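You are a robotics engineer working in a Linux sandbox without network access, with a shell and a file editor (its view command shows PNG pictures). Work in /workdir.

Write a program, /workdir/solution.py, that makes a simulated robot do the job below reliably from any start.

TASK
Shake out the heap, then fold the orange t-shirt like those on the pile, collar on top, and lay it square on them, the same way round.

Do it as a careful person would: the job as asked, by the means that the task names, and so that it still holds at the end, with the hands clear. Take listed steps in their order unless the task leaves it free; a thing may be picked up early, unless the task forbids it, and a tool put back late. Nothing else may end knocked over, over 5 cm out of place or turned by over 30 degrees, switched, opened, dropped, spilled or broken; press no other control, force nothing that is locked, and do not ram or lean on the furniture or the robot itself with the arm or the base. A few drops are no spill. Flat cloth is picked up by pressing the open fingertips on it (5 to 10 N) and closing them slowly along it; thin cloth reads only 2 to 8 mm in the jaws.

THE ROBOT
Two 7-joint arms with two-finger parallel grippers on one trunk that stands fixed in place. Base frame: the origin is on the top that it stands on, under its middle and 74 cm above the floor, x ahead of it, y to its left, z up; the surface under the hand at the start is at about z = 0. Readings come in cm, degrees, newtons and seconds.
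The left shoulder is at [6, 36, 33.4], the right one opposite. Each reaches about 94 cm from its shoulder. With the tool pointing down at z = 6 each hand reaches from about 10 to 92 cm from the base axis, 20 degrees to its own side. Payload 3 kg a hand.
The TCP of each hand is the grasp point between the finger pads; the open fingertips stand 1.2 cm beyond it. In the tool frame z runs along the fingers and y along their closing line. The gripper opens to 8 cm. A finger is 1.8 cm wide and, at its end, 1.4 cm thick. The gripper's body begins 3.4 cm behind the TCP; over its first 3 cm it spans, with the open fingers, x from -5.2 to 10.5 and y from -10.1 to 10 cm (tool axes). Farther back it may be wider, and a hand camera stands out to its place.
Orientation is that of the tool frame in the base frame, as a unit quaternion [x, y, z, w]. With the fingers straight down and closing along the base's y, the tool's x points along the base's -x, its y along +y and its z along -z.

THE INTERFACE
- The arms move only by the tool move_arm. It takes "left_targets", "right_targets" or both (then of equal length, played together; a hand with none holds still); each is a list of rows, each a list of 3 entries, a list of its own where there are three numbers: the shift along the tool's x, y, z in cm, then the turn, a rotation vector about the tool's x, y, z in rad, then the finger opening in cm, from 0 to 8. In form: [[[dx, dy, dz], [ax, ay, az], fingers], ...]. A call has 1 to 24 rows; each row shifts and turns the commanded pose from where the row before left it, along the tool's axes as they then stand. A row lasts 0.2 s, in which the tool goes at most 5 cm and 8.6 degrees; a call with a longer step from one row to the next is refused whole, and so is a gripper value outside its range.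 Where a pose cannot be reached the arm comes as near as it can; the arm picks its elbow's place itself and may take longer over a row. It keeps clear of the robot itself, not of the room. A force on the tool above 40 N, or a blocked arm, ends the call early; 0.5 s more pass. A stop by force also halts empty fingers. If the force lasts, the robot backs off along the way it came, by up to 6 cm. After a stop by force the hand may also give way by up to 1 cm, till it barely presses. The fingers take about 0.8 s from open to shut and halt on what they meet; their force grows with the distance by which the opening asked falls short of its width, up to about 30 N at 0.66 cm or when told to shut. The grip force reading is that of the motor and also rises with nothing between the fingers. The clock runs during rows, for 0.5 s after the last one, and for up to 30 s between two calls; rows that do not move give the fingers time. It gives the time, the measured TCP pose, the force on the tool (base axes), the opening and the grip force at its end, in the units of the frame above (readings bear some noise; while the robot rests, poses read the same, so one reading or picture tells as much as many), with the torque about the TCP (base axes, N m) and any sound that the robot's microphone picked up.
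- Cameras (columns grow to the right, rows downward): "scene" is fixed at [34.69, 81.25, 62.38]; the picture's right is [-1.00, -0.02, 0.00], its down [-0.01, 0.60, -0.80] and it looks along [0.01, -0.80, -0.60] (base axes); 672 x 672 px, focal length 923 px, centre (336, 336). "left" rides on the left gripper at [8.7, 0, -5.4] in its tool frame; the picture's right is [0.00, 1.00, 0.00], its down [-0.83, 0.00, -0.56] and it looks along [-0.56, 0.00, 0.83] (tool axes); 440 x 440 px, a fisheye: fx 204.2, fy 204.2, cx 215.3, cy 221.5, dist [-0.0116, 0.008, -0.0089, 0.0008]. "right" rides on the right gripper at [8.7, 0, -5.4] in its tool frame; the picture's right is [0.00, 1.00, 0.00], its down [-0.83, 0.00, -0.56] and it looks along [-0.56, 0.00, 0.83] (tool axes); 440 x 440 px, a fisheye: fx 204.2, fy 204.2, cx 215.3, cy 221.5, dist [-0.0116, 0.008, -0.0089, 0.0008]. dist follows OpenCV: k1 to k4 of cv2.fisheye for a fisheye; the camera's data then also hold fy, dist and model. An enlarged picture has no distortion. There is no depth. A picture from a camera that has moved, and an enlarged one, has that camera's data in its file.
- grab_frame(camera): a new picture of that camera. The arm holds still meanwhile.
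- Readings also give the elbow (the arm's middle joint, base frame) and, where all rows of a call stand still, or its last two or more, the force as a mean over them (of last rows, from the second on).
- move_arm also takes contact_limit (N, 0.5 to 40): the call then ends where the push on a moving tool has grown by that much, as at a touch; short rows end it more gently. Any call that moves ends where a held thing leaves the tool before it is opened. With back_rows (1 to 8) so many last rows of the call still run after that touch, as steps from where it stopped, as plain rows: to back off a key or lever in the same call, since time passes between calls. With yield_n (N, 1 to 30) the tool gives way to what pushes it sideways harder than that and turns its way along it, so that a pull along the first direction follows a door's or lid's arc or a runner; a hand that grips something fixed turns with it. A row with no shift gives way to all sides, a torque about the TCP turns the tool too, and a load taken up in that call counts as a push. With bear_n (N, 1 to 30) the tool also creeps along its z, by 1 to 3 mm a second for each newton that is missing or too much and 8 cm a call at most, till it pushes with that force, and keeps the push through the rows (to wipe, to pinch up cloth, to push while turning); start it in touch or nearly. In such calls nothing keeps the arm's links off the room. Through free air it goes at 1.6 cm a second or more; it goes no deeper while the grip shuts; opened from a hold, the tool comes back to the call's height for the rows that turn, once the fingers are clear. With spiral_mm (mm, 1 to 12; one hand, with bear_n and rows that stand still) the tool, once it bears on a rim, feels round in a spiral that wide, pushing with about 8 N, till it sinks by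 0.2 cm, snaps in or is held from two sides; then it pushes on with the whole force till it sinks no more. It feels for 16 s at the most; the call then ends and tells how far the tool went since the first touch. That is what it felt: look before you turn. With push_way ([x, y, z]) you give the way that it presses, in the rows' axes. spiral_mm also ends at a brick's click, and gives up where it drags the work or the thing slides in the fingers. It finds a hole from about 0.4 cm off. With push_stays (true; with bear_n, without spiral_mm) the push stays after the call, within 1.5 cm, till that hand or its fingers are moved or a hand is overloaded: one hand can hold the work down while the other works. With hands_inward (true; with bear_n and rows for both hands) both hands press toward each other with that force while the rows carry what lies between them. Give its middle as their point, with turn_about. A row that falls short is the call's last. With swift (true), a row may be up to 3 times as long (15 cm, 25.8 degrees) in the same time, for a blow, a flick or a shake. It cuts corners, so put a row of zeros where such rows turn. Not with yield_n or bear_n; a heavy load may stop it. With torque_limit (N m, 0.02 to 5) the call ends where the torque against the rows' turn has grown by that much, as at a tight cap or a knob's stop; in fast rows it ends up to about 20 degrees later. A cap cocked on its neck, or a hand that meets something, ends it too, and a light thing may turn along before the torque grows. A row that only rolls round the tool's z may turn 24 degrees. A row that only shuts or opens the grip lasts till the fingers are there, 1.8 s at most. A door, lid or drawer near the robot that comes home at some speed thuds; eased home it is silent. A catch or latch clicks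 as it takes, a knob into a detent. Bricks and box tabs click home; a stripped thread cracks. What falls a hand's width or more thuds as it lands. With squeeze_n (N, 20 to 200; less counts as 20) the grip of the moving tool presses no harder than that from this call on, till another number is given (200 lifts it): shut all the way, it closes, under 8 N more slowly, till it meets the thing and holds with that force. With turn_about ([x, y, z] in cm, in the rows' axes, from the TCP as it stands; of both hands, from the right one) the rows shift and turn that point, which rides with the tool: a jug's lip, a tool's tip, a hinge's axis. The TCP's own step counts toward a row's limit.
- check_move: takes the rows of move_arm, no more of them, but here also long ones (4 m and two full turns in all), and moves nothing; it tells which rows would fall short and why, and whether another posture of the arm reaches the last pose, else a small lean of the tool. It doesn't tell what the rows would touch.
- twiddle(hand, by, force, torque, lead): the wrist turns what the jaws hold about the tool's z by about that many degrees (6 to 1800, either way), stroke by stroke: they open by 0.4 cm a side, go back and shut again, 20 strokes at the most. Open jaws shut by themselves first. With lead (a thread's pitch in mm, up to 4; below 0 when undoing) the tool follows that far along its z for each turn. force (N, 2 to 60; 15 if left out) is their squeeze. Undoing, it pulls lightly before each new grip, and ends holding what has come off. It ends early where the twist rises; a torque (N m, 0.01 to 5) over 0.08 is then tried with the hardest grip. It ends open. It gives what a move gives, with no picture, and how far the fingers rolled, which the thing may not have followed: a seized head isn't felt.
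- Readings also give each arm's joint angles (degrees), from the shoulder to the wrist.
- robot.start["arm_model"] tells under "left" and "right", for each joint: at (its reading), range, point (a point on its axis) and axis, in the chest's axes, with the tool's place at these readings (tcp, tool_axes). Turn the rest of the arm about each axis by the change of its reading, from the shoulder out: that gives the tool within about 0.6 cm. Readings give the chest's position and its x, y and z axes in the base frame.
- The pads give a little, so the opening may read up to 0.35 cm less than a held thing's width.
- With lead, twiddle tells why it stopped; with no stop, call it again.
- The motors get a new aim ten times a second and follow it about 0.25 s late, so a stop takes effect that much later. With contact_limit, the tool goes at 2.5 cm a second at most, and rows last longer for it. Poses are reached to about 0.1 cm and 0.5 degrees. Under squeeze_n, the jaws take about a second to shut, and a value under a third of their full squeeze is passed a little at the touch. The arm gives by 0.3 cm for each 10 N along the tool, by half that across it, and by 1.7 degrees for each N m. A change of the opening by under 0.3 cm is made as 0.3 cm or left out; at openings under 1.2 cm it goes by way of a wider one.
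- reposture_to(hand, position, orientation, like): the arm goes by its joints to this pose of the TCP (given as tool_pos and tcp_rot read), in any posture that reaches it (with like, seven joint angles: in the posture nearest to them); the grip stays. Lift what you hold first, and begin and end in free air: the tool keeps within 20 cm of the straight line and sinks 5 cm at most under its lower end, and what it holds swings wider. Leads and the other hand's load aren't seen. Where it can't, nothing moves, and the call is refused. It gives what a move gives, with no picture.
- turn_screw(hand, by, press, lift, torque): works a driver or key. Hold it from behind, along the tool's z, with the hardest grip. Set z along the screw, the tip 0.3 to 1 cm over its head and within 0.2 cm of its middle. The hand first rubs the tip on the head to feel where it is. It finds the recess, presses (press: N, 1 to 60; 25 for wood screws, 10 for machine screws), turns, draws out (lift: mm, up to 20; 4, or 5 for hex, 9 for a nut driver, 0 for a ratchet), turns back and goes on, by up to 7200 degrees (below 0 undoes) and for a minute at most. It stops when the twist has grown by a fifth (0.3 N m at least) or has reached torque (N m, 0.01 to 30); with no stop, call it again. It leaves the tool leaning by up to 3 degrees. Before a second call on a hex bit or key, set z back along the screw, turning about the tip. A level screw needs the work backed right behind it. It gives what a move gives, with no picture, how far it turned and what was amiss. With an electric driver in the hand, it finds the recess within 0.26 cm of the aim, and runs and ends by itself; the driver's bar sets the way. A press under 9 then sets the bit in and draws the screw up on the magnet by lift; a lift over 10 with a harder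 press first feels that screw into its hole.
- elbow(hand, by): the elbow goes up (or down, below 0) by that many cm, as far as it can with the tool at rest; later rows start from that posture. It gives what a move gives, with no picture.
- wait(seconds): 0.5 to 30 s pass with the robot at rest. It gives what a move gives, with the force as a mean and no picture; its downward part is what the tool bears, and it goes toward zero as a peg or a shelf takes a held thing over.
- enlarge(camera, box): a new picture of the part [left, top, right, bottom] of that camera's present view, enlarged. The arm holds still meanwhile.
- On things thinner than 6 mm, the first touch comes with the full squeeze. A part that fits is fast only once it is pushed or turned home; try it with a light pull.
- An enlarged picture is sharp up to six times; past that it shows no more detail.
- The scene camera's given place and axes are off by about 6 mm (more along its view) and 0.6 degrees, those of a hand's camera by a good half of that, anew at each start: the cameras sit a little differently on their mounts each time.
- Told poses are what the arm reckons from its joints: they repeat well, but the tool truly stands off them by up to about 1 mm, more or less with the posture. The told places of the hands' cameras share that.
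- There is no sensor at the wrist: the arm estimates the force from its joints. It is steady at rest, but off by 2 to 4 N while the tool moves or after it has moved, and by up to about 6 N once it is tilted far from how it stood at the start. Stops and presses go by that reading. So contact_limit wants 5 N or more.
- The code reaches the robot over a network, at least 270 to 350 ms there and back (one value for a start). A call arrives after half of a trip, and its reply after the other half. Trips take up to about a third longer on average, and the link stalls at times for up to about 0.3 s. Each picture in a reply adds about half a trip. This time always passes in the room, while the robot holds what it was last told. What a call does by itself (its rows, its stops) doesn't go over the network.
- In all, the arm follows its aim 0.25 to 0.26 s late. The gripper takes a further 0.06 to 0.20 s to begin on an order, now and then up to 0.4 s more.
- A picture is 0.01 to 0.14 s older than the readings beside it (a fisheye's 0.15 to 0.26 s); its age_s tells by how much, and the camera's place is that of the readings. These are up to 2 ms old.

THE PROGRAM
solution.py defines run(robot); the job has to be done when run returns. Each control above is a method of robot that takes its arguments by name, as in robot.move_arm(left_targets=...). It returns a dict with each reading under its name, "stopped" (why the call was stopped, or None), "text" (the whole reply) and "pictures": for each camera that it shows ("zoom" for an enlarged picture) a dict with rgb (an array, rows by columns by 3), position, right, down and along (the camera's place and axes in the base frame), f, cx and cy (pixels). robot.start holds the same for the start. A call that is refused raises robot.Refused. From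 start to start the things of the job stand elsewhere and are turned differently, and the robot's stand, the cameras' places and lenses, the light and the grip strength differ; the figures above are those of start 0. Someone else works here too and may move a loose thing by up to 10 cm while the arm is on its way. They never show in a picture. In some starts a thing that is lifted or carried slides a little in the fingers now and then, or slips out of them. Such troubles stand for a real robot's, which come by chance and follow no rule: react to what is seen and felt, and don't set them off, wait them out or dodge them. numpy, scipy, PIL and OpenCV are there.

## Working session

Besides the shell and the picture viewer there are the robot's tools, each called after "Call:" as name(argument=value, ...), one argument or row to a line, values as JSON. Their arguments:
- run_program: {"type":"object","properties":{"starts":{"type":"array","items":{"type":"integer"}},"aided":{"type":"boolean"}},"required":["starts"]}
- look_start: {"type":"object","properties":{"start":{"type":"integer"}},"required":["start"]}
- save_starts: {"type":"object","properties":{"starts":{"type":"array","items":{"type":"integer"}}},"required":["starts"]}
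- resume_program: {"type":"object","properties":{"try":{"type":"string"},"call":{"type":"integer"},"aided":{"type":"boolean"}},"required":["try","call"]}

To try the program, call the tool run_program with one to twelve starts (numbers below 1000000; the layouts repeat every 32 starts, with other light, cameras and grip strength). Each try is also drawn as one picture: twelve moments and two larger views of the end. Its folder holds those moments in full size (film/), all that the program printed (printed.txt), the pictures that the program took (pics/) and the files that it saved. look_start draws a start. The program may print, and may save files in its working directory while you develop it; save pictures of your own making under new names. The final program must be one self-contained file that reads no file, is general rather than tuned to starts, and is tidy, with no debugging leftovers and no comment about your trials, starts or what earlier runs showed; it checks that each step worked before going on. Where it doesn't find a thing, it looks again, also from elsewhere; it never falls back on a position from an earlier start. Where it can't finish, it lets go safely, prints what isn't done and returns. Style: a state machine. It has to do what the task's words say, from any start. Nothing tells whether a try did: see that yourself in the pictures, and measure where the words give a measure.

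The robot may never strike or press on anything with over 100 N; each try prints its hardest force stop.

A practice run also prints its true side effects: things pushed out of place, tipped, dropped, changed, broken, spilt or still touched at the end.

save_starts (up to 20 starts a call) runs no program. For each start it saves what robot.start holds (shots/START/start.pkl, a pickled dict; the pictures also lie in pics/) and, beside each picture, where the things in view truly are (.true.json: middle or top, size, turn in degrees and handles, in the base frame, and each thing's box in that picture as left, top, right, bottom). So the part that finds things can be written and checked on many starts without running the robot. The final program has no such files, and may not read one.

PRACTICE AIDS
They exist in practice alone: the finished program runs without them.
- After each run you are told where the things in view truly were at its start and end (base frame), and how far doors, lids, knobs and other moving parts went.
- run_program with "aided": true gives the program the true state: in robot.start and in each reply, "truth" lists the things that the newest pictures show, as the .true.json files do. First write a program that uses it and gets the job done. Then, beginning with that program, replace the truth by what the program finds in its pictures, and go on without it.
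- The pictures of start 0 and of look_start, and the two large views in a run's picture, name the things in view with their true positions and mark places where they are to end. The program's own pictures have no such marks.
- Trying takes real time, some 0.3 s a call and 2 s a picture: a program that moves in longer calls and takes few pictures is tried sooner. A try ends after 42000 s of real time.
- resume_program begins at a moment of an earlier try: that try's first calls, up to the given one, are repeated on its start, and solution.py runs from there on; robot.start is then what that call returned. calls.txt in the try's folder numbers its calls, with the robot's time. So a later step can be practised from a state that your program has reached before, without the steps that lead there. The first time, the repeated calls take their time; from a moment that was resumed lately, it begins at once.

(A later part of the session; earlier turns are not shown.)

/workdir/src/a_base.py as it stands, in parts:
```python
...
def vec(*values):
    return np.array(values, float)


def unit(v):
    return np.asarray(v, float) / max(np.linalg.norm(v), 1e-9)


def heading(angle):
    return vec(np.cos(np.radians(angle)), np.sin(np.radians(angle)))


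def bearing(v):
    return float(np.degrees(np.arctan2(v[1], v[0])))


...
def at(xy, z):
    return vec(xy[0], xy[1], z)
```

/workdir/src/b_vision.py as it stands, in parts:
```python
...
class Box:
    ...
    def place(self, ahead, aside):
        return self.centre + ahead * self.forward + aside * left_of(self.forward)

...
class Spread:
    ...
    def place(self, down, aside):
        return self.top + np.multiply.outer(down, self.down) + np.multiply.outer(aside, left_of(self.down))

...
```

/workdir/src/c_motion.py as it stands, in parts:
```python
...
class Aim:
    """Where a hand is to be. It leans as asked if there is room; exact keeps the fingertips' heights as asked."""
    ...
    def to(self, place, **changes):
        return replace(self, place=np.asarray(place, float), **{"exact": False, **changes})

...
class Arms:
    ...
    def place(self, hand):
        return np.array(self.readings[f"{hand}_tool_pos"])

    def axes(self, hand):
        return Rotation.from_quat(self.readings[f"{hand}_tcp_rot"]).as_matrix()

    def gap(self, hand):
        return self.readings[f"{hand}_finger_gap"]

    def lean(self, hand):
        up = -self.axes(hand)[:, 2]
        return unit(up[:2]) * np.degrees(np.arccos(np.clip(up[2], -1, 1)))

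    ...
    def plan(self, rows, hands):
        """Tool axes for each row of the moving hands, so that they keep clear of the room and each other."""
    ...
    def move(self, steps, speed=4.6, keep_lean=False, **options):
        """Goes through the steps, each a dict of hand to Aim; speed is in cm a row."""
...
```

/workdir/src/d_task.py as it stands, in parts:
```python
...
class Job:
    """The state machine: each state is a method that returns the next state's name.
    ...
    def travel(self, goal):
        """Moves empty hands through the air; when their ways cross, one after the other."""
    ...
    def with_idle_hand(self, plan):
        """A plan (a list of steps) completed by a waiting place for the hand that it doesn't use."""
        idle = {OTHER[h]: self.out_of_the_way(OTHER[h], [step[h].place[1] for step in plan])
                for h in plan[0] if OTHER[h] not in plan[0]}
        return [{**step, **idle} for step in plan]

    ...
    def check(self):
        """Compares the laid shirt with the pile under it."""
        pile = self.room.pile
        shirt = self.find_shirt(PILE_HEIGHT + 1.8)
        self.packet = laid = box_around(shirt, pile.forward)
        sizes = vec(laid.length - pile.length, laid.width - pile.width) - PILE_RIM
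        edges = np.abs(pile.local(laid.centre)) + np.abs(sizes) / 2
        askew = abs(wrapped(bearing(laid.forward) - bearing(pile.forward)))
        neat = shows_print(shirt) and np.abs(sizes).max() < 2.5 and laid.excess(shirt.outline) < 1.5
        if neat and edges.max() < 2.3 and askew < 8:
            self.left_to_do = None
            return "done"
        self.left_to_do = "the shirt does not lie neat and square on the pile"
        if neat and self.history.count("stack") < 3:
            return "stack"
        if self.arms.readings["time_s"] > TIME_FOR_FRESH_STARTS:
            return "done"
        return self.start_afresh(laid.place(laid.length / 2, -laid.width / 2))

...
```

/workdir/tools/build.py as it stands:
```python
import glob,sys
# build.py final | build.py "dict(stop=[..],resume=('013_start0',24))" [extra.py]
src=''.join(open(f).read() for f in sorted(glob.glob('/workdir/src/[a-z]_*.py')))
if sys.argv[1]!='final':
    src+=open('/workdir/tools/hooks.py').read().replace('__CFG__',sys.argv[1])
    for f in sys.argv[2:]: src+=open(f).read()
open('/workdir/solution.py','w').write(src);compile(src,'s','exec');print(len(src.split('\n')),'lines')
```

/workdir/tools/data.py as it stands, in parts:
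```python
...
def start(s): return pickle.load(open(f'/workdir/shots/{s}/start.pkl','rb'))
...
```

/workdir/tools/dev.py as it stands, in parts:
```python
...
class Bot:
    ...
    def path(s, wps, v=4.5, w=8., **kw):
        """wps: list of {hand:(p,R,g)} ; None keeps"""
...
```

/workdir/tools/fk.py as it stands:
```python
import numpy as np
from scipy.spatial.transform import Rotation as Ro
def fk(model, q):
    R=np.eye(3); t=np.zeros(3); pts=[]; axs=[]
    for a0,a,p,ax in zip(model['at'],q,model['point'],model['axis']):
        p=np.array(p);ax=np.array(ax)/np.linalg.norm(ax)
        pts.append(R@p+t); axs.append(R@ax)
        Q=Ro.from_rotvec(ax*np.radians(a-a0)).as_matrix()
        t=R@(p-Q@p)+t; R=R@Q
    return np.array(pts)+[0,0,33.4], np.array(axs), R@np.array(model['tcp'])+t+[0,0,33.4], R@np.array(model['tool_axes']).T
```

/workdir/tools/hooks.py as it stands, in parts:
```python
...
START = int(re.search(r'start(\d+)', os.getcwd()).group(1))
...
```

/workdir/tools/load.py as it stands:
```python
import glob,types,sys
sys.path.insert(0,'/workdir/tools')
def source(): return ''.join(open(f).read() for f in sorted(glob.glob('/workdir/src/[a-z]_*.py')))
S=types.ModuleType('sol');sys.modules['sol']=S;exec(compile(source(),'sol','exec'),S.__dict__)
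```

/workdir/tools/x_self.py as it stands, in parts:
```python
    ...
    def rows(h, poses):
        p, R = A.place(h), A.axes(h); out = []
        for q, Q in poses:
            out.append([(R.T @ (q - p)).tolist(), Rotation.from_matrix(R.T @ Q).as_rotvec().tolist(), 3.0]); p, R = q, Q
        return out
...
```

View /workdir/viz/a.png

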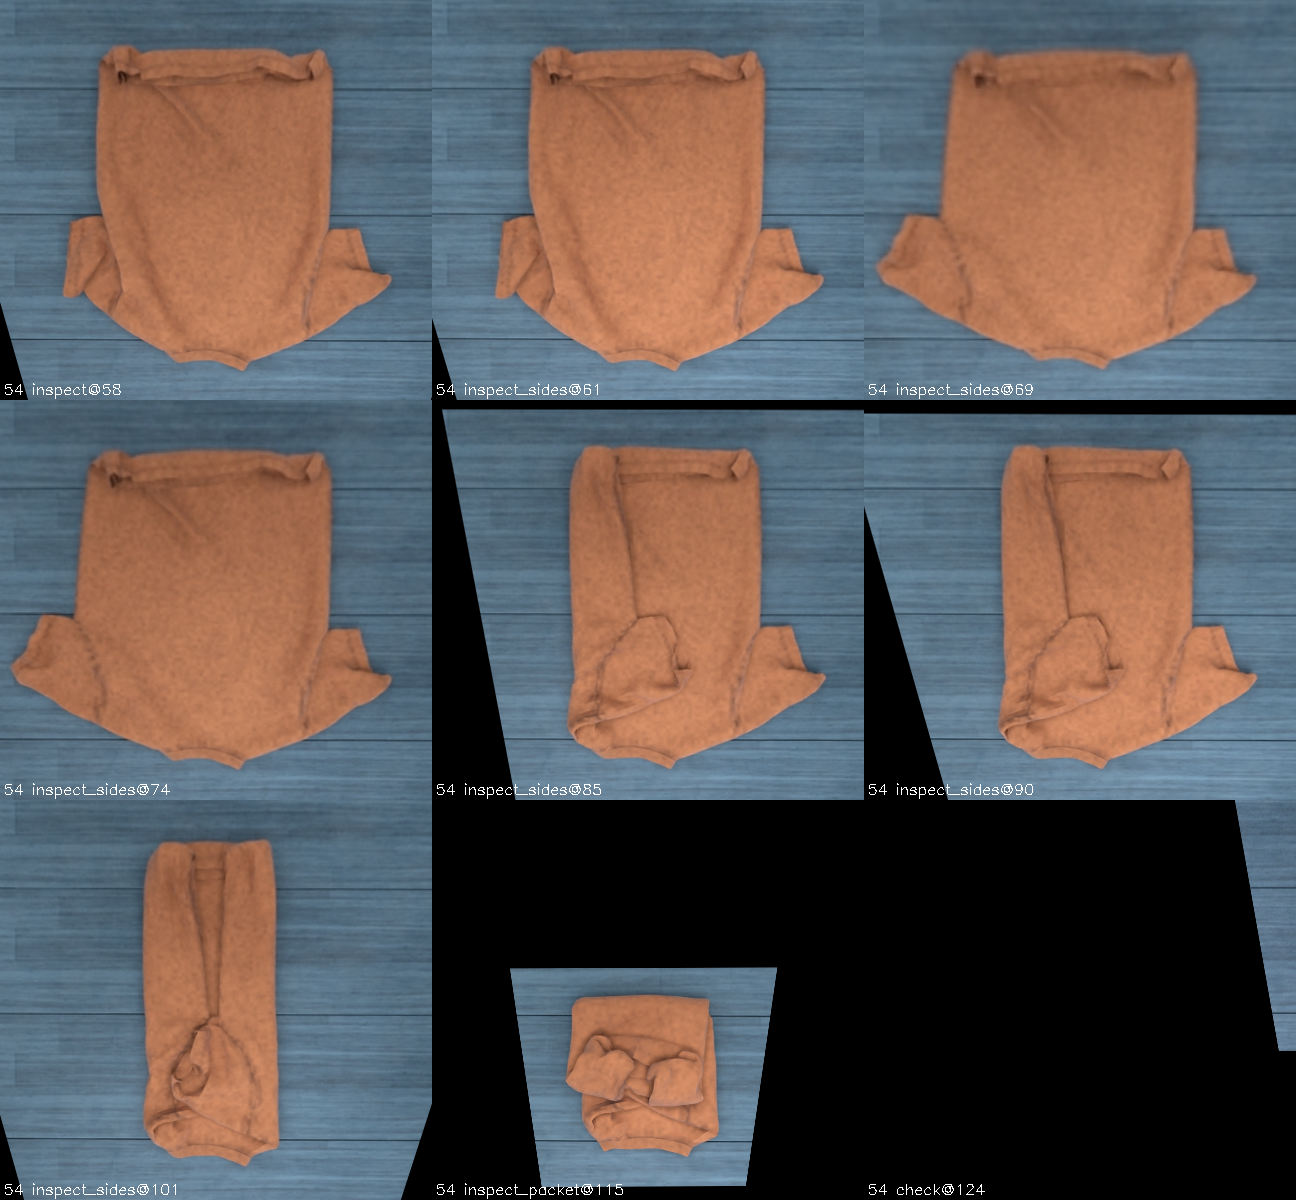

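```bash
cd /workdir; cat > tools/armlog.py <<'E'
import re,glob,pickle,numpy as np,sys
sys.path.insert(0,'/workdir/tools')
from fk import fk
np.set_printoptions(precision=1,suppress=True,linewidth=220)
M=pickle.load(open('/workdir/shots/0/start.pkl','rb'))['arm_model']
def seg(a,b,c,d):
    s=np.linspace(0,1,25)[:,None];P=a+s*(b-a);Q=c+s*(d-c);D=np.linalg.norm(P[:,None]-Q[None],axis=2);i,j=np.unravel_index(D.argmin(),D.shape);return D.min(),i/24,j/24
def chain(h,q):
    q=list(q)+[0]*(7-len(q));p,a,t,R=fk(M[h],q);w7=t-20.7*R[:,2]
    return np.array([p[0],p[3],p[4],w7,t])
def swivel(h,c):
    S,E,W=c[:3];ax=(W-S)/np.linalg.norm(W-S);sp=E-S-ax*((E-S)@ax);up=np.array([0,0,1.])-ax*ax[2];up/=np.linalg.norm(up);l=np.cross(up,ax)
    return np.degrees(np.arctan2(sp@l,sp@up))*(1 if h=='left' else -1)   # >0 outward
def read(run):
    for d in sorted(glob.glob(f'/workdir/runs/{run}_start*')):
        try: L=open(d+'/log.txt').read().split('\n')
        except: continue
        for l in L:
            J=re.findall(r'J\(([^)]*)\)',l)
            if len(J)==2 and 'L(' in l: yield d.split('start')[1],l,{h:[float(x) for x in j.split(',')] for h,j in zip(('left','right'),J)}
N='UFWH'
if __name__=='__main__':
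    best={}
    for st,l,J in read(sys.argv[1]):
        c={h:chain(h,J[h]) for h in J}
        D={N[i]+N[j]:seg(*c['left'][i:i+2],*c['right'][j:j+2]) for i in range(4) for j in range(4)}
        bad='meet' in l or 'blocked' in l
        if bad: print(st,l.split()[0],l.split()[1],'sw %.0f %.0f'%(swivel('left',c['left']),swivel('right',c['right'])),c['left'][-1],c['right'][-1],' '.join('%s %.1f(%.1f,%.1f)'%(k,*v) for k,v in sorted(D.items(),key=lambda kv:kv[1][0])[:4]),'|',re.findall(r"(left|right) hand|short by ([\d.]+)|(blocked[^;]*)",l)[:2])
        else:
            for k,v in D.items(): best.setdefault(''.join(sorted(k)),[]).append((round(v[0],1),st,l.split()[0]))
    for k in best: print(k,sorted(best[k])[:5])
E
python3 tools/armlog.py 021
```

```text
32 50 fold_side sw 15 -2 [51.5  8.6 20.7] [32.9  2.3 22.1] FW 18.4(0.9,1.0) FH 18.4(0.9,0.0) WH 18.5(0.0,0.1) WW 18.6(0.0,1.0) | [('right', '', ''), ('', '4.1', '')]
32 76 fold_hem sw 8 4 [54.3  6.   1. ] [56.  -7.   1.9] HH 13.1(1.0,1.0) WH 17.9(1.0,0.2) HW 18.3(0.0,1.0) WW 18.3(1.0,1.0) | [('right', '', ''), ('', '', 'blocked (forearm on the other arm)')]
32 85 fold_hem sw 14 -5 [53.8  6.8  1.5] [54.3 -7.4  1.6] HH 14.2(1.0,1.0) HW 20.9(0.2,1.0) WH 21.2(1.0,0.1) WW 21.4(1.0,1.0) | [('right', '', ''), ('', '', 'blocked (forearm on the other arm)')]
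32 108 stack sw 25 17 [ 35.4 -28.8  15.9] [ 37.5 -41.4  15.3] HH 12.9(1.0,1.0) HW 18.1(0.1,0.3) WW 18.1(1.0,0.3) HF 18.3(0.0,1.0) | [('left', '', ''), ('', '0.5', '')]
35 59 fold_side sw -5 21 [45.9  0.1 37. ] [ 59.7 -11.6  13.1] HW 19.5(1.0,0.5) HH 19.9(1.0,0.0) HF 20.0(1.0,1.0) WF 29.0(1.0,0.8) | [('left', '', ''), ('', '2.2', '')]
35 65 fold_side sw 42 47 [ 35.4 -20.5  13.3] [ 37.9 -29.4  36.2] WH 9.5(1.0,1.0) HH 9.5(0.0,1.0) FH 17.9(1.0,1.0) WW 28.7(1.0,1.0) | [('right', '', ''), ('', '1.1', '')]
35 72 fold_side sw 4 41 [45.6 -4.  35.4] [ 59.3 -11.6  12.9] HW 18.1(1.0,0.7) HH 18.3(1.0,0.0) HF 19.2(1.0,1.0) WW 28.6(1.0,0.8) | [('left', '', ''), ('', '1.2', '')]
35 73 inspect_sides sw 4 41 [45.7 -4.  36.1] [ 59.3 -11.6  12.9] HW 18.0(1.0,0.7) HH 18.2(1.0,0.0) HF 19.2(1.0,1.0) WW 29.1(1.0,0.8) | [('left', '', ''), ('', '0.0', '')]
38 91 stack sw 15 3 [ 45.  -27.1  27.8] [ 47.8 -41.6  28.5] HH 14.8(1.0,1.0) HW 18.7(0.1,0.2) HF 18.8(0.1,1.0) WW 18.8(1.0,0.2) | [('left', '', ''), ('', '1.2', '')]
39 79 fold_side sw -7 -1 [28.6 -1.8  7.6] [53.  -0.7  5.1] WF 14.1(1.0,0.8) HF 14.1(0.0,0.8) HW 17.1(0.1,0.0) WW 17.1(1.0,0.0) | [('left', '', ''), ('', '2.2', '')]
39 99 fold_hem sw 16 -5 [50.2  9.6  3.5] [53.8 -1.4  4.1] HH 11.5(1.0,1.0) WH 18.1(1.0,0.2) HW 18.5(0.1,0.9) WW 18.6(1.0,1.0) | [('right', '', ''), ('', '', 'blocked')]
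39 108 fold_hem sw 17 -8 [52.2 10.8  2. ] [53.2 -1.9  1.9] HH 12.7(1.0,1.0) HW 19.5(0.2,1.0) WH 19.9(1.0,0.1) WW 20.1(1.0,1.0) | [('left', '', ''), ('', '', 'blocked (forearm on the other arm)')]
46 51 fold_side sw 26 8 [55.6 19.3 20.8] [36.8 11.4 22.8] FH 18.6(1.0,0.1) FW 18.6(0.9,1.0) WH 18.7(0.0,0.1) WW 18.8(0.1,1.0) | [('right', '', ''), ('', '4.2', '')]
46 68 fold_side sw -4 24 [46.9  7.2 35.8] [60.4 -4.4 12.8] HW 19.2(1.0,0.8) HH 19.3(1.0,0.0) HF 20.2(1.0,1.0) WF 29.1(1.0,0.8) | [('left', '', ''), ('', '1.3', '')]
46 78 fold_side sw 16 14 [37.4 -8.2  5.7] [60.2 -2.   2.8] WF 13.4(1.0,0.7) HF 13.4(0.0,0.7) HW 18.1(0.1,0.0) WW 18.2(1.0,0.0) | [('left', '', ''), ('', '1.4', '')]
46 81 inspect_sides sw 6 16 [41.3 -3.8 21. ] [60.  -4.2 12.4] HF 15.3(0.1,0.8) WF 15.5(1.0,0.8) HW 17.3(0.3,0.0) WW 18.7(1.0,0.0) | [('left', '', ''), ('', '0.4', '')]
46 82 inspect_sides sw 6 16 [41.3 -3.8 21. ] [60.  -4.2 12.4] HF 15.3(0.1,0.8) WF 15.5(1.0,0.8) HW 17.3(0.3,0.0) WW 18.7(1.0,0.0) | [('left', '', ''), ('', '1.0', '')]
46 87 fold_side sw -2 17 [47.6  3.8 37.9] [58.7 -4.7 13. ] HW 15.5(1.0,0.9) HH 15.5(1.0,0.0) HF 17.5(1.0,1.0) WW 28.5(1.0,1.0) | [('left', '', ''), ('', '0.8', '')]
46 88 fold_side sw -2 21 [47.6  3.8 37.9] [59.  -5.2 13.1] HW 16.7(1.0,0.9) HH 16.8(1.0,0.0) HF 18.4(1.0,1.0) WW 29.1(1.0,1.0) | [('left', '', ''), ('', '0.8', '')]
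48 53 fold_side sw -5 -8 [33.5 -7.   7.1] [59.9  1.5  4. ] WF 10.0(1.0,0.6) HF 10.0(0.0,0.6) FF 16.5(1.0,0.5) HW 17.8(0.1,0.0) | [('left', '', ''), ('', '0.5', '')]
48 59 fold_side sw 4 29 [44.6  3.4 32.3] [61.6 -1.3 13.1] HW 17.3(1.0,0.4) HF 17.7(1.0,1.0) HH 18.0(1.0,0.1) WF 25.1(1.0,0.8) | [('left', '', ''), ('', '0.7', '')]
48 60 fold_side sw 4 30 [44.6  3.4 32.3] [60.5 -0.8 12.8] HW 16.7(1.0,0.5) HH 17.3(1.0,0.1) HF 17.3(1.0,1.0) WF 25.4(1.0,0.8) | [('left', '', ''), ('', '1.0', '')]
48 61 inspect_sides sw 4 35 [44.2  3.2 32.8] [57.7 -3.  15.5] HH 16.9(1.0,0.2) HW 17.1(0.8,0.7) HF 18.1(0.8,1.0) WW 24.1(1.0,0.7) | [('left', '', ''), ('', '0.4', '')]
48 62 inspect_sides sw 4 39 [46.5  5.5 36.6] [ 43.3 -15.6  31. ] HH 22.0(1.0,1.0) HW 26.0(0.3,1.0) WW 26.8(1.0,1.0) WH 26.8(1.0,0.0) | [('right', '', ''), ('', '', 'blocked')]
48 63 inspect_sides sw 4 41 [46.5  5.5 36.6] [ 42.2 -16.   31.2] HH 22.6(1.0,1.0) HW 26.4(0.3,1.0) WW 27.2(1.0,1.0) WH 27.2(1.0,0.0) | [('right', '', ''), ('', '', 'blocked (forearm on something outside)')]
54 70 fold_side sw 18 -0 [57.5 10.3 21.1] [36.3  4.2 23.1] FW 18.7(0.9,1.0) FH 18.7(0.9,0.0) WH 19.1(0.0,0.1) WW 19.3(0.0,1.0) | [('right', '', ''), ('', '4.5', '')]
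54 86 fold_side sw 0 17 [47.4  0.5 36.5] [ 61.2 -13.1  12.6] HW 20.4(1.0,0.4) HF 20.7(1.0,1.0) HH 21.0(1.0,0.0) WF 28.8(1.0,0.8) | [('left', '', ''), ('', '2.7', '')]
54 120 stack sw 9 -2 [ 47.  -34.2   7.7] [ 49.9 -47.6   7.8] HH 13.6(1.0,1.0) HW 17.6(0.2,0.1) HF 17.6(0.2,1.0) WF 18.0(1.0,1.0) | [('left', '', ''), ('', '1.0', '')]
UU [(np.float64(34.7), '48', '54'), (np.float64(37.0), '39', '88'), (np.float64(37.6), '39', '87'), (np.float64(39.5), '39', '78'), (np.float64(39.5), '48', '52')]
FU [(np.float64(24.5), '48', '41'), (np.float64(25.2), '48', '54'), (np.float64(26.8), '46', '58'), (np.float64(27.2), '54', '77'), (np.float64(27.7), '32', '56')]
UW [(np.float64(21.5), '48', '41'), (np.float64(23.0), '32', '56'), (np.float64(23.5), '32', '65'), (np.float64(23.5), '46', '57'), (np.float64(23.5), '46', '58')]
HU [(np.float64(21.5), '48', '41'), (np.float64(23.0), '32', '56'), (np.float64(23.5), '32', '65'), (np.float64(23.5), '46', '57'), (np.float64(23.5), '46', '58')]
FF [(np.float64(13.4), '54', '76'), (np.float64(15.4), '54', '77'), (np.float64(15.8), '46', '58'), (np.float64(16.3), '32', '56'), (np.float64(16.5), '32', '57')]
FW [(np.float64(10.6), '48', '55'), (np.float64(12.0), '48', '54'), (np.float64(12.1), '54', '76'), (np.float64(12.3), '54', '77'), (np.float64(12.5), '35', '51')]
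FH [(np.float64(10.6), '48', '55'), (np.float64(12.0), '48', '54'), (np.float64(12.3), '54', '76'), (np.float64(12.3), '54', '77'), (np.float64(12.5), '35', '51')]
WW [(np.float64(14.4), '38', '89'), (np.float64(14.7), '32', '105'), (np.float64(14.8), '38', '90'), (np.float64(15.1), '32', '106'), (np.float64(15.8), '54', '117')]
HW [(np.float64(14.3), '38', '89'), (np.float64(14.4), '38', '89'), (np.float64(14.6), '32', '105'), (np.float64(14.7), '32', '105'), (np.float64(14.7), '38', '90')]
HH [(np.float64(8.8), '38', '77'), (np.float64(10.8), '38', '78'), (np.float64(11.3), '32', '94'), (np.float64(11.3), '38', '75'), (np.float64(11.7), '54', '105')]
```

```bash
cd /workdir; cat > /tmp/t1.py <<'E'
import sys;sys.path.insert(0,'/workdir/tools')
from armlog import *
ok=[];bad=[]
def ps(p,a,b):
    t=np.clip((p-a)@(b-a)/((b-a)@(b-a)),0,1);return np.linalg.norm(a+t*(b-a)-p),t
for run in ('021',):
  for st,l,J in read(run):
    c={h:chain(h,J[h]) for h in J};L,R=c['left'],c['right']
    d=min(ps(L[2],R[3],R[4]),ps(R[2],L[3],L[4]));w=np.linalg.norm(L[2]-R[2]);e=min(ps(L[1],R[3],R[4])[0],ps(R[1],L[3],L[4])[0],np.linalg.norm(L[1]-R[2]),np.linalg.norm(L[2]-R[1]))
    (bad if 'meet' in l else ok).append((round(d[0],1),round(d[1],2),round(w,1),round(e,1),st,l.split()[0],l.split()[1]))
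f=lambda X:[print('  ',*x) for x in X]
print('ok');f(sorted(ok)[:16]);print('ok ww');f(sorted(ok,key=lambda x:x[2])[:6]);print('ok e');f(sorted(ok,key=lambda x:x[3])[:4]);print('bad');f(sorted(bad))
E
python3 /tmp/t1.py; grep -h -B2 -A1 "blocked" runs/021_start32/log.txt runs/021_start39/log.txt | cut -c1-420
```

```text
ok
   15.9 0.0 23.3 33.1 39 81 recover
   16.0 0.0 21.8 34.0 39 87 fold_side
   16.3 0.06 19.9 32.2 38 58 fold_side
   16.4 0.09 21.1 31.0 35 51 fold_side
   16.7 0.01 19.4 31.6 46 77 fold_side
   16.8 0.0 23.1 28.3 48 55 recover
   17.2 0.1 24.6 47.2 32 107 stack
   17.3 0.04 21.6 48.9 32 94 fold_hem
   17.4 0.06 19.9 35.2 38 59 fold_side
   17.5 0.0 22.0 36.3 38 61 fold_side
   17.5 0.0 23.4 29.1 48 54 recover
   17.5 0.0 25.5 39.6 35 54 fold_side
   17.6 0.0 20.3 32.1 46 76 fold_side
   17.6 0.0 23.3 34.2 39 88 fold_side
   17.6 0.14 22.0 32.9 35 52 fold_side
   17.7 0.0 25.1 48.9 62 39 turn_over
ok ww
   18.4 0.05 17.2 28.3 54 76 fold_side
   19.0 0.08 18.6 32.7 32 57 fold_side
   19.6 0.05 19.3 33.5 32 58 fold_side
   18.3 0.07 19.3 29.2 46 58 fold_side
   16.7 0.01 19.4 31.6 46 77 fold_side
   17.9 0.05 19.5 31.9 54 78 fold_side
ok e
   23.5 0.04 25.0 24.9 46 75 fold_side
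   22.7 0.0 24.3 25.7 54 93 fold_side
   24.4 0.08 26.7 26.8 46 74 fold_side
   22.1 0.09 27.0 27.0 48 50 fold_side
bad
   17.1 0.09 24.5 32.7 39 79 fold_side
   17.3 0.34 26.6 32.7 46 81 inspect_sides
   17.3 0.34 26.6 32.7 46 82 inspect_sides
   17.3 0.98 33.0 40.1 48 60 fold_side
   17.5 1.0 35.1 41.9 46 87 fold_side
   17.6 0.19 25.9 42.8 54 120 stack
   17.7 0.95 33.0 39.7 48 59 fold_side
   17.8 0.07 23.8 26.5 48 53 fold_side
   17.9 1.0 37.7 55.4 35 65 fold_side
   18.1 0.11 21.7 30.1 46 78 fold_side
   18.1 0.83 31.7 43.6 48 61 inspect_sides
   18.3 0.06 26.8 45.9 32 108 stack
   18.4 1.0 35.7 43.0 46 88 fold_side
   18.5 0.11 27.1 40.6 32 50 fold_side
   18.7 0.11 27.4 41.0 46 51 fold_side
   18.8 0.08 26.3 45.9 38 91 stack
   19.1 0.12 27.8 39.3 54 70 fold_side
   19.2 1.0 35.7 43.5 35 72 fold_side
   19.2 1.0 36.0 43.4 35 73 inspect_sides
   20.0 1.0 36.5 41.1 35 59 fold_side
   20.2 1.0 35.8 43.5 46 68 fold_side
   20.7 1.0 36.6 40.7 54 86 fold_side
74 fold_hem move_arm t=181.5 n=12 L(54.9,5.8,13.0) g3.55 Fz0.0 J(18,21,13,126,9,29) R(55.3,-7.6,13.0) g3.49 Fz1.6 J(27,19,2,130,15,23)  
75 fold_hem move_arm t=183.2 n=3 L(55.0,6.0,2.7) g3.55 Fz-0.6 J(16,36,14,119,-3,28) R(55.3,-7.7,2.7) g3.49 Fz0.6 J(23,34,6,124,16,18)  
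76 fold_hem move_arm t=186.1 n=12 L(54.6,5.7,1.6) g0.51 Fz4.0 J(17,38,13,119,-3,26) R(56.0,-7.3,1.9) g0.58 Fz2.4 J(24,36,6,122,16,17) stopped in row 11 (right hand): the arm was blocked (forearm on the other arm); the commanded pose is now the measured one 
77 recover move_arm t=189.3 n=10 L(54.5,7.9,11.4) g3.01 Fz-1.3 J(6,23,22,125,5,33) R(56.0,-9.1,11.8) g3.01 Fz-1.6 J(41,21,-12,130,-2,22)  
--
83 fold_hem move_arm t=204.2 n=12 L(53.4,7.1,13.0) g3.49 Fz0.0 J(10,19,20,130,5,28) R(54.5,-7.1,12.7) g3.49 Fz0.0 J(39,20,-9,127,23,30)  
84 fold_hem move_arm t=205.6 n=3 L(53.3,6.9,2.8) g3.49 Fz1.1 J(4,36,24,126,6,20) R(54.4,-7.2,2.8) g3.49 Fz2.0 J(40,35,-10,120,26,30)  
85 fold_hem move_arm t=208.6 n=12 L(53.9,6.5,1.7) g0.64 Fz3.0 J(5,38,23,124,5,19) R(54.2,-7.3,1.6) g0.67 Fz2.8 J(40,36,-9,120,27,28) stopped in row 11 (right hand): the arm was blocked (forearm on the other arm); the commanded pose is now the measured one 
86 recover move_arm t=211.3 n=9 L(53.9,8.4,11.7) g3.01 Fz-0.6 J(-3,25,30,125,10,37) R(54.2,-9.3,11.6) g3.04 Fz-0.9 J(42,22,-14,125,20,37)  
--
97 fold_hem move_arm t=263.0 n=3 L(51.8,11.2,2.7) g3.48 Fz0.6 J(4,32,21,129,-12,23) R(52.8,-2.5,2.8) g3.5 Fz1.0 J(44,36,-8,119,35,28)  
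98 fold_hem move_arm t=266.2 n=12 L(51.2,10.7,1.5) g0.5 Fz7.1 J(6,34,20,130,-12,21) R(53.8,-1.6,1.7) g0.65 Fz7.5 J(44,38,-8,116,35,28)  
99 fold_hem move_arm t=267.7 n=14 L(50.1,9.9,3.4) g0.3 Fz0.6 J(-3,33,29,129,-5,28) R(53.4,-1.4,4.0) g0.57 Fz0.2 J(42,36,-8,114,34,36) stopped in row 3 (right hand): the arm was blocked; the commanded pose is now the measured one 
100 recover move_arm t=268.8 n=1 L(51.3,10.7,2.5) g0.3 Fz0.6 J(-3,35,28,128,-6,26) R(53.8,-1.6,2.7) g0.57 Fz0.0 J(42,38,-8,113,32,37)  
--
106 fold_hem move_arm t=286.1 n=23 L(51.8,11.2,13.0) g3.5 Fz-0.7 J(-5,16,31,137,2,25) R(53.0,-1.5,13.0) g3.48 Fz1.9 J(52,22,-16,123,27,32)  
107 fold_hem move_arm t=287.7 n=3 L(51.7,11.5,2.8) g3.5 Fz-0.1 J(-8,34,30,132,-3,17) R(53.1,-1.7,2.6) g3.48 Fz0.3 J(49,37,-13,116,29,32)  
108 fold_hem move_arm t=290.6 n=12 L(52.2,10.7,1.7) g0.45 Fz2.0 J(-6,36,29,131,-4,16) R(53.1,-2.0,1.8) g0.62 Fz4.2 J(48,38,-12,116,30,30) stopped in row 11 (left hand): the arm was blocked (forearm on the other arm); the commanded pose is now the measured one 
```

```bash
cd /workdir; cat > tools/replan.py <<'E'
# replan.py RUNDIR CALL : run one state offline from a saved state with a kinematic stand-in robot; print the poses
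import sys,pickle,numpy as np
sys.path.insert(0,'/workdir/tools')
from load import S
from scipy.spatial.transform import Rotation as Rot
np.set_printoptions(precision=1,suppress=True,linewidth=200)
def thaw(v):
    if isinstance(v, dict): return {k: thaw(x) for k, x in v.items()}
    if isinstance(v, list): return [thaw(x) for x in v]
    if isinstance(v, tuple) and len(v) == 3 and isinstance(v[0], str) and v[0] == 'obj':
        o = object.__new__(getattr(S,v[1])); o.__dict__.update(thaw(v[2])); return o
    return v
class Bot:
    class Refused(Exception): pass
    def __init__(m,start,r): m.start=start;m.r=dict(r);m.show=True
    def move_arm(m,left_targets=None,right_targets=None,**k):
        r=dict(m.r);out=[]
        for h,rows in(('left',left_targets),('right',right_targets)):
            if not rows: continue
            p=np.array(r[h+'_tool_pos']);R=Rot.from_quat(r[h+'_tcp_rot'])
            for d,a,g in rows: p=p+R.apply(d);R=R*Rot.from_rotvec(a);r[h+'_finger_gap']=max(g,.3)
            r[h+'_tool_pos']=p.tolist();r[h+'_tcp_rot']=R.as_quat().tolist();r[h+'_elbow']=[0,0,99];M=R.as_matrix()
            out.append(f"{h[0]} {p} cam {S.bearing(M[:2,0]):.0f} lean {S.unit(-M[:2,2])*np.degrees(np.arccos(min(-M[2,2],1)))} g {g:.1f} n {len(rows)}")
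        if m.show: print('  ',' | '.join(out),k or '')
        r['stopped']=None;m.r=r;return r
    def elbow(m,**k): return m.r
    def reposture_to(m,**k): return m.r
def job_at(run,call):
    d=pickle.load(open(f'/workdir/runs/{run}/state{call}.pkl','rb'));r=d.pop('readings');job=S.Job(Bot(d.pop('start'),r));st=d.pop('state')
    job.arms.readings=r;job.arms.aims=thaw(d.pop('aims'));job.room.__dict__.update(thaw(d.pop('room')));job.__dict__.update(thaw(d));return job,st
if __name__=='__main__':
    job,st=job_at(sys.argv[1],sys.argv[2]);print(st);print(getattr(job,sys.argv[3] if len(sys.argv)>3 else st)())
E
grep "== fold_hem" runs/021_start32/notes.txt runs/021_start39/notes.txt runs/021_start38/notes.txt; for a in "021_start32 73" "021_start32 81" "021_start39 94" "021_start54 101"; do python3 tools/replan.py $a; done
```

```text
runs/021_start32/notes.txt:== fold_hem call 72 t 173.2 real 2657
runs/021_start32/notes.txt:== fold_hem call 81 t 196.2 real 2808
runs/021_start32/notes.txt:== fold_hem call 90 t 218.8 real 2940
runs/021_start39/notes.txt:== fold_hem call 94 t 251.6 real 3490
runs/021_start39/notes.txt:== fold_hem call 105 t 278.6 real 3716
runs/021_start38/notes.txt:== fold_hem call 73 t 197.8 real 3092
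fold_hem
   l [48.3  2.7 25.5] cam 113 lean [ 0. 10.] g 5.8 n 13 | r [ 45.2 -18.9  25.5] cam -157 lean [  0. -10.] g 5.8 n 13 
   l [53.4  7.  13. ] cam 46 lean [-0. 10.] g 3.5 n 12 | r [54.4 -7.2 13. ] cam -134 lean [  0. -10.] g 3.5 n 12 
   l [53.4  7.   2.7] cam 45 lean [ 5. 15.] g 3.5 n 3 | r [54.4 -7.2  2.7] cam -134 lean [ 5. -5.] g 3.5 n 3 
   l [54.5  5.9  2.7] cam 45 lean [ 5. 15.] g 0.0 n 12 | r [53.2 -6.1  2.7] cam -134 lean [ 5. -5.] g 0.0 n 12 {'bear_n': 8.0}
   l [32.6  4.4  4.2] cam 48 lean [25. 15.] g 0.0 n 14 | r [33.5 -7.8  4.2] cam -133 lean [ 25. -20.] g 0.0 n 14 
   l [32.6  6.4 14.2] cam 48 lean [25. 15.] g 2.5 n 9 | r [33.5 -9.8 14.2] cam -132 lean [ 30. -20.] g 2.5 n 9 
inspect_packet
fold_hem
   l [45.3  7.  25.5] cam 161 lean [ 0. 10.] g 5.8 n 13 | r [ 44.4 -14.3  25.5] cam -109 lean [ -0. -10.] g 5.8 n 13 
   l [51.8 11.3 13. ] cam 142 lean [ 0. 10.] g 3.5 n 12 | r [52.7 -2.5 13. ] cam -38 lean [ -0. -10.] g 3.5 n 12 
   l [51.8 11.3  2.7] cam 142 lean [5. 5.] g 3.5 n 3 | r [52.7 -2.5  2.7] cam -38 lean [  5. -10.] g 3.5 n 3 
   l [50.8 10.   2.7] cam 142 lean [5. 5.] g 0.0 n 12 | r [53.7 -1.3  2.7] cam -38 lean [  5. -10.] g 0.0 n 12 {'bear_n': 8.0}
   l [26.8  8.3  4.2] cam 139 lean [25. 10.] g 0.0 n 14 | r [27.6 -3.4  4.2] cam -39 lean [ 30. -20.] g 0.0 n 14 
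   l [26.8 10.3 14.2] cam 138 lean [30. 15.] g 2.5 n 9 | r [27.6 -5.4 14.2] cam -39 lean [ 35. -25.] g 2.5 n 9 
inspect_packet
fold_hem
   l [55.1  4.5 25.5] cam 159 lean [ 0. 10.] g 5.8 n 13 | r [ 48.8 -16.9  25.5] cam -111 lean [  0. -10.] g 5.8 n 13 
   l [61.8  7.7 13. ] cam 138 lean [-0. 10.] g 3.5 n 12 | r [61.7 -6.1 13. ] cam -42 lean [  0. -10.] g 3.5 n 12 
   l [61.8  7.7  2.7] cam 138 lean [-0. 10.] g 3.5 n 3 | r [61.7 -6.1  2.7] cam -42 lean [  0. -10.] g 3.5 n 3 
   l [60.7  6.5  2.7] cam 138 lean [-0. 10.] g 0.0 n 12 | r [62.8 -4.9  2.7] cam -42 lean [  0. -10.] g 0.0 n 12 {'bear_n': 8.0}
   l [36.7  6.7  4.2] cam 136 lean [20. 10.] g 0.0 n 14 | r [36.7 -5.1  4.2] cam -43 lean [ 25. -20.] g 0.0 n 14 
   l [36.7  8.7 14.2] cam 136 lean [20. 10.] g 2.5 n 9 | r [36.7 -7.1 14.2] cam -43 lean [ 25. -20.] g 2.5 n 9 
inspect_packetTraceback (most recent call last):
  File "/workdir/tools/replan.py", line 32, in <module>
    job,st=job_at(sys.argv[1],sys.argv[2]);print(st);print(getattr(job,sys.argv[3] if len(sys.argv)>3 else st)())
           ~~~~~~^^^^^^^^^^^^^^^^^^^^^^^^^
  File "/workdir/tools/replan.py", line 29, in job_at
    d=pickle.load(open(f'/workdir/runs/{run}/state{call}.pkl','rb'));r=d.pop('readings');job=S.Job(Bot(d.pop('start'),r));st=d.pop('state')
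                  ~~~~^^^^^^^^^^^^^^^^^^^^^^^^^^^^^^^^^^^^^^^^^^^^^
FileNotFoundError: [Errno 2] No such file or directory: '/workdir/runs/021_start32/state73.pkl'
```

```bash
cd /workdir; cat > /tmp/t2.py <<'E'
import sys;sys.path.insert(0,'/workdir/tools')
from armlog import *
prev=None;rows=[]
for st,l,J in read('021'):
    if ' n=12 ' in l and prev and ' n=3 ' in prev[1] or 'force on' in l:
        for h in ('left','right'):
            m=re.search(h[0].upper()+r'\(([^)]*)\) g([\d.]+) Fz([-\d.]+)',l);p=np.array(m.group(1).split(','),float)
            m0=re.search(h[0].upper()+r'\(([^)]*)\) g([\d.]+) Fz([-\d.]+)',prev[1]);p0=np.array(m0.group(1).split(','),float)
            if p0[2]>8: continue
            c=chain(h,J[h]);u=c[3]-c[4];lean=u[:2]/np.linalg.norm(u[:2])*np.degrees(np.arccos(u[2]/20.7))
            bad=re.search(r'row (\d+) \(%s hand\): the force.*?(\d+) N'%h,l)
            rows.append((np.linalg.norm(c[4][:2]-c[0][:2]),f"{st} {l.split()[0]} {l.split()[1]} {h[0]} p{p} d{p-p0} g{m.group(2)} Fz{m.group(3)} lean{lean.round()} J{np.array(J[h],int)} {'STOP row %s %s N'%bad.groups() if bad else ''}"))
    prev=(st,l)
for r in sorted(rows)[:42]: print('%.0f'%r[0],r[1])
print([r[1] for r in sorted(rows)[42:] if 'STOP' in r[1]])
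E
python3 /tmp/t2.py
```

```text
22 62 32 recover l p[21.1 20.5  1.9] d[-0.1  0.   0.1] g0.97 Fz5.1 lean[40. 30.] J[-25  25  40 165  41  35] 
26 61 30 turn_over l p[25.9 18.2  1.7] d[-0.7 -1.4 -0.6] g0.23 Fz1.4 lean[25. -5.] J[  0  18  32 162  -1  27] STOP row 12 60 N
28 61 39 recover l p[25.9 16.6  1.7] d[-0.1  0.   0.1] g1.03 Fz-0.3 lean[20. -3.] J[ 24  15  17 163  20  21] 
28 61 10 hang l p[31.2 23.7  1.7] d[ 0.   0.2 -0.7] g0.53 Fz9.2 lean[ 15. -20.] J[ 21  16   6 159 -25  30] 
28 61 38 turn_over l p[26.  16.6  1.6] d[-0.4 -1.3 -0.7] g0.32 Fz12.8 lean[20. -5.] J[ 27  15  14 162  15  22] STOP row 12 51 N
30 43 10 hang l p[31.7 19.9  1.7] d[ 0.1 -0.2 -0.5] g0.34 Fz2.1 lean[ 10. -20.] J[ 16  17  15 156 -33  31] STOP row 12 54 N
31 41 34 shake_open l p[34.8 23.3  1.7] d[ 0.   0.1 -0.6] g0.48 Fz0.4 lean[ 5. 15.] J[ 11  17  17 159  76  11] STOP row 12 54 N
32 41 27 shake_open l p[35.4 22.7  1.8] d[-0.2 -0.1 -0.6] g0.52 Fz0.8 lean[  0. -15.] J[ 34  17 -11 159 -46  15] STOP row 12 50 N
32 41 20 shake_open l p[35.4 22.4  1.7] d[ 0.   0.  -0.6] g0.8 Fz2.1 lean[ -1. -20.] J[ 16  17   8 156 -56  25] STOP row 12 47 N
33 50 10 hang l p[38.1 33.9  1.8] d[ 0.1  0.  -0.5] g0.44 Fz7.7 lean[ 10. -15.] J[ -4  17   7 156 -44  24] 
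33 39 20 shake_open l p[37.7 24.3  1.8] d[-0.1 -0.2 -0.5] g0.3 Fz8.0 lean[  5. -15.] J[ 23  18  -3 156 -36  20] 
33 48 30 turn_over l p[34.5 19.2  1.7] d[ 1.1 -1.2 -0.7] g0.22 Fz6.1 lean[15. 10.] J[-25  25  41 159 -10  14] 
33 61 30 turn_over r p[21.4 -5.7  1.7] d[ 0.   1.6 -0.7] g0.28 Fz4.0 lean[20.  1.] J[ 40  19  20 156  33  20] 
34 48 20 shake_open l p[39.4 33.3  1.7] d[ 0.2  0.3 -0.6] g0.35 Fz6.8 lean[4. 0.] J[-26  19  20 159 -42  10] 
34 35 20 shake_open l p[37.7 23.1  1.6] d[-0.1 -0.2 -0.8] g0.6 Fz4.9 lean[ -0. -15.] J[  7  19  11 154 -57  21] 
34 62 20 shake_open l p[39.8 33.9  1.7] d[-0.1 -0.3 -0.6] g0.5 Fz6.3 lean[ 4. 10.] J[-18  18  20 159  27   9] 
35 62 32 recover r p[22.9 -5.5  1.8] d[0.1 0.  0.1] g0.45 Fz3.0 lean[-10.  15.] J[ 54  19   6 153 -49  24] STOP row 2 53 N
35 61 20 shake_open l p[37.8 20.6  1.6] d[-0.2 -0.1 -0.7] g0.3 Fz12.6 lean[  1. -10.] J[ 34  19 -10 157 -32  11] 
35 62 10 hang l p[40.7 34.1  1.7] d[ 0.  -0.1 -0.7] g0.53 Fz8.8 lean[ 15. -15.] J[ -6  20   9 150 -34  31] 
35 61 20 shake_open r p[ 36.  -18.7   1.6] d[ 0.2  0.2 -0.7] g0.44 Fz13.0 lean[-0. 14.] J[ 63  20 -27 157 -11  14] 
35 61 39 recover r p[21.9 -4.7  1.7] d[-0.1 -0.2  0.1] g0.97 Fz-0.5 lean[ 24. -12.] J[ -3  32  49 158  10  10] STOP row 4 72 N
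35 41 10 hang l p[38.4 24.7  1.7] d[ 0.1 -0.1 -0.6] g0.49 Fz8.4 lean[14. -5.] J[-14  21  27 152 -26  26] 
35 61 38 turn_over r p[22.  -4.5  1.6] d[ 0.2  1.5 -0.6] g0.39 Fz8.0 lean[14. -1.] J[ 24  22  31 157   4  12] 
36 54 41 turn_over l p[33.4 12.7  1.8] d[ 0.1 -1.3 -0.5] g0.31 Fz0.5 lean[15. -0.] J[ 29  19  10 153  16  21] STOP row 12 50 N
36 39 30 turn_over l p[33.1 12.7  1.5] d[ 1.1 -1.3 -0.8] g0.23 Fz3.2 lean[ 5. -0.] J[ 33  19   7 158   4   7] 
36 39 31 recover l p[33.3 12.7  2.1] d[0.2 0.  0.6] g3.05 Fz2.2 lean[13. -5.] J[ 31  18   8 153   5  22] 
36 41 34 shake_open r p[ 37.8 -18.3   1.5] d[ 0.  -0.1 -0.8] g0.46 Fz-0.2 lean[-0. 16.] J[ 84  29 -40 154  27  16] 
36 54 20 shake_open r p[ 37.7 -18.    1.6] d[ 0.   0.  -0.7] g0.39 Fz4.7 lean[ 1. 15.] J[ 54  21 -21 154 -18  16] 
36 39 31 recover r p[ 34.1 -13.1   2.1] d[0.2 0.  0.5] g2.98 Fz6.4 lean[18. -0.] J[ 44  19  -5 150  29  28] STOP row 3 60 N
36 32 30 turn_over l p[35.5 15.2  1.6] d[-0.4 -1.6 -0.6] g0.42 Fz4.6 lean[15.  0.] J[  4  22  24 152  -5  21] 
36 39 30 turn_over r p[ 33.9 -13.1   1.6] d[ 1.   1.2 -0.7] g0.33 Fz10.9 lean[10. -6.] J[ 38  19   4 154  42  14] STOP row 12 48 N
36 41 20 shake_open r p[ 38.  -18.1   1.6] d[-0.2  0.1 -0.8] g0.46 Fz8.6 lean[ 0. 15.] J[ 59  22 -25 154 -12  15] 
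37 54 41 turn_over r p[ 33.5 -12.6   1.6] d[-0.3  1.3 -0.7] g0.31 Fz2.7 lean[14. -0.] J[ 36  19   4 152  22  21] 
37 39 39 turn_over r p[ 34.2 -12.3   1.7] d[ 1.1  1.4 -0.6] g0.4 Fz2.0 lean[10. -5.] J[ 36  19   6 154  37  14] 
37 38 30 turn_over r p[ 36.2 -15.6   1.7] d[ 0.8  1.5 -0.5] g0.41 Fz10.3 lean[ 15. -10.] J[ 17  20  15 152  35  20] 
37 39 39 turn_over l p[33.8 12.1  1.7] d[ 1.2 -1.2 -0.6] g0.15 Fz0.8 lean[10.  5.] J[ 35  19   7 154  36  14] 
37 54 49 turn_over l p[33.  10.9  1.6] d[-0.1 -1.6 -0.7] g0.34 Fz19.7 lean[15. -0.] J[ 35  20   6 151  21  22] 
37 41 27 shake_open r p[ 38.1 -18.1   1.5] d[ 0.3  0.  -0.7] g0.62 Fz0.5 lean[ 0. 15.] J[ 71  24 -33 154   6  15] 
37 38 20 shake_open r p[ 38.2 -18.    1.6] d[ 0.   0.2 -0.6] g0.44 Fz11.6 lean[-0. 15.] J[ 54  21 -21 153 -18  16] 
37 54 49 turn_over r p[ 33.6 -10.9   1.6] d[-0.2  1.7 -0.7] g0.34 Fz1.4 lean[14. -0.] J[ 31  20   9 151  17  21] 
37 38 30 turn_over l p[33.8 10.1  1.5] d[ 1.3 -1.1 -0.8] g0.3 Fz7.0 lean[ 0. -5.] J[ 21  22  15 152 -44  14] 
38 35 20 shake_open r p[ 38.1 -17.1   1.6] d[ 0.  -0.1 -0.7] g0.57 Fz7.7 lean[ 5. 14.] J[ 50  21 -16 150  -9  22] 
[]
```

```bash
cd /workdir
cat > tools/x_spike.py <<'E'

def setup(job, spy):
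    A = job.arms; V = (START // 32 - 2) % 8
    def tr(f, *a, **k):
        try: f(*a, **k); return 'ok'
        except Trouble as e: return re.sub(r'\(the readings.*', '', str(e))
    def pinch(g, V, drift):
        h = list(g)[0]; grip = g[h]
        A.move([{h: grip.to(grip.place + [0, 0, 4.5])}, {h: replace(grip, exact=True)}])
        p = A.aims[h]; d = at(drift * heading(p.yaw + 90) + 0.3 * heading(p.yaw), 0)
        if V == 0: r = tr(A.move, [{h: p, 'rows': 6}, {h: p.to(p.place + d, gap=0.), 'rows': 6}], keep_lean=True, bear_n=8)
        if V == 1: r = tr(A.move, [{h: p, 'rows': 6}, {h: p.to(p.place, gap=0.), 'rows': 1}], keep_lean=True, bear_n=8)
        if V == 2: r = tr(A.move, [{h: p, 'rows': 6}, {h: p.to(p.place + .7 * d, gap=1.1), 'rows': 4}, {h: p.to(p.place + d + [0, 0, .5], gap=0.), 'rows': 2}], keep_lean=True, bear_n=8)
        if V == 3: r = tr(A.move, [{h: p, 'rows': 6}, {h: p.to(p.place + d, gap=0.), 'rows': 6}], keep_lean=True, bear_n=8, squeeze_n=20)
        if V == 4:
            r = tr(A.move, [{h: p, 'rows': 6}], keep_lean=True, bear_n=8); p = A.aims[h]; r += ' z%.2f F%.1f ' % (p.place[2], A.readings[h + '_contact_force'][2])
            r += tr(A.move, [{h: p.to(p.place + d - [0, 0, .15], gap=0.), 'rows': 6}], keep_lean=True)
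        if V == 5: r = tr(A.move, [{h: p, 'rows': 6}, {h: p.to(p.place + d, gap=0.), 'rows': 6}], keep_lean=True, bear_n=5)
        print(V, h, r, 'gap', A.gap(h), 'z', A.place(h)[2], 'F', A.readings[h + '_contact_force'], 'lean', A.lean(h), 'J', np.array(A.readings[h + '_joint angles']).round())
        p = A.aims[h]
        print('    up', tr(A.move, [{h: p.to(p.place + [0, 0, 1.0], gap=0.), 'rows': 2}, {h: p.to(p.place + [0, 0, 1.2], gap=3.), 'rows': 2}, {h: p.to(p.place + [0, 0, 5], gap=3.)}], keep_lean=True))
    def take(plan, **k):
        job.travel(job.with_idle_hand(plan)[0])
        for n in range(4): pinch(plan[0], V, 0)
        raise Stop
    job.take = take
    if V >= 6:
        def hang():
            g = {'right': Aim(vec(22, -5, 1.9), 0., 3.5, (15, 0), True)} if V == 6 else {'right': Aim(vec(30, -12, 1.9), 0., 3.5, (0, 15), True)}
            job.travel(job.with_idle_hand([g])[0])
            for v in (0, 0, 1, 4): pinch(g, v, 1.6)
            p = A.aims['right']
            for lim in (5, 15):
                print('air', lim, tr(A.move, [{'right': p.to(p.place + [0, 1.6, 0], gap=0.), 'rows': 6}, {'right': p.to(p.place + [0, 2, 0], gap=0.), 'rows': 2}, {'right': p, 'rows': 4}], keep_lean=True, contact_limit=lim))
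            raise Stop
        job.hang = hang
E
python3 tools/build.py "dict(stop=[],limit={'recover':1},real=3000)" tools/x_spike.py
```

```text
1367 lines
```

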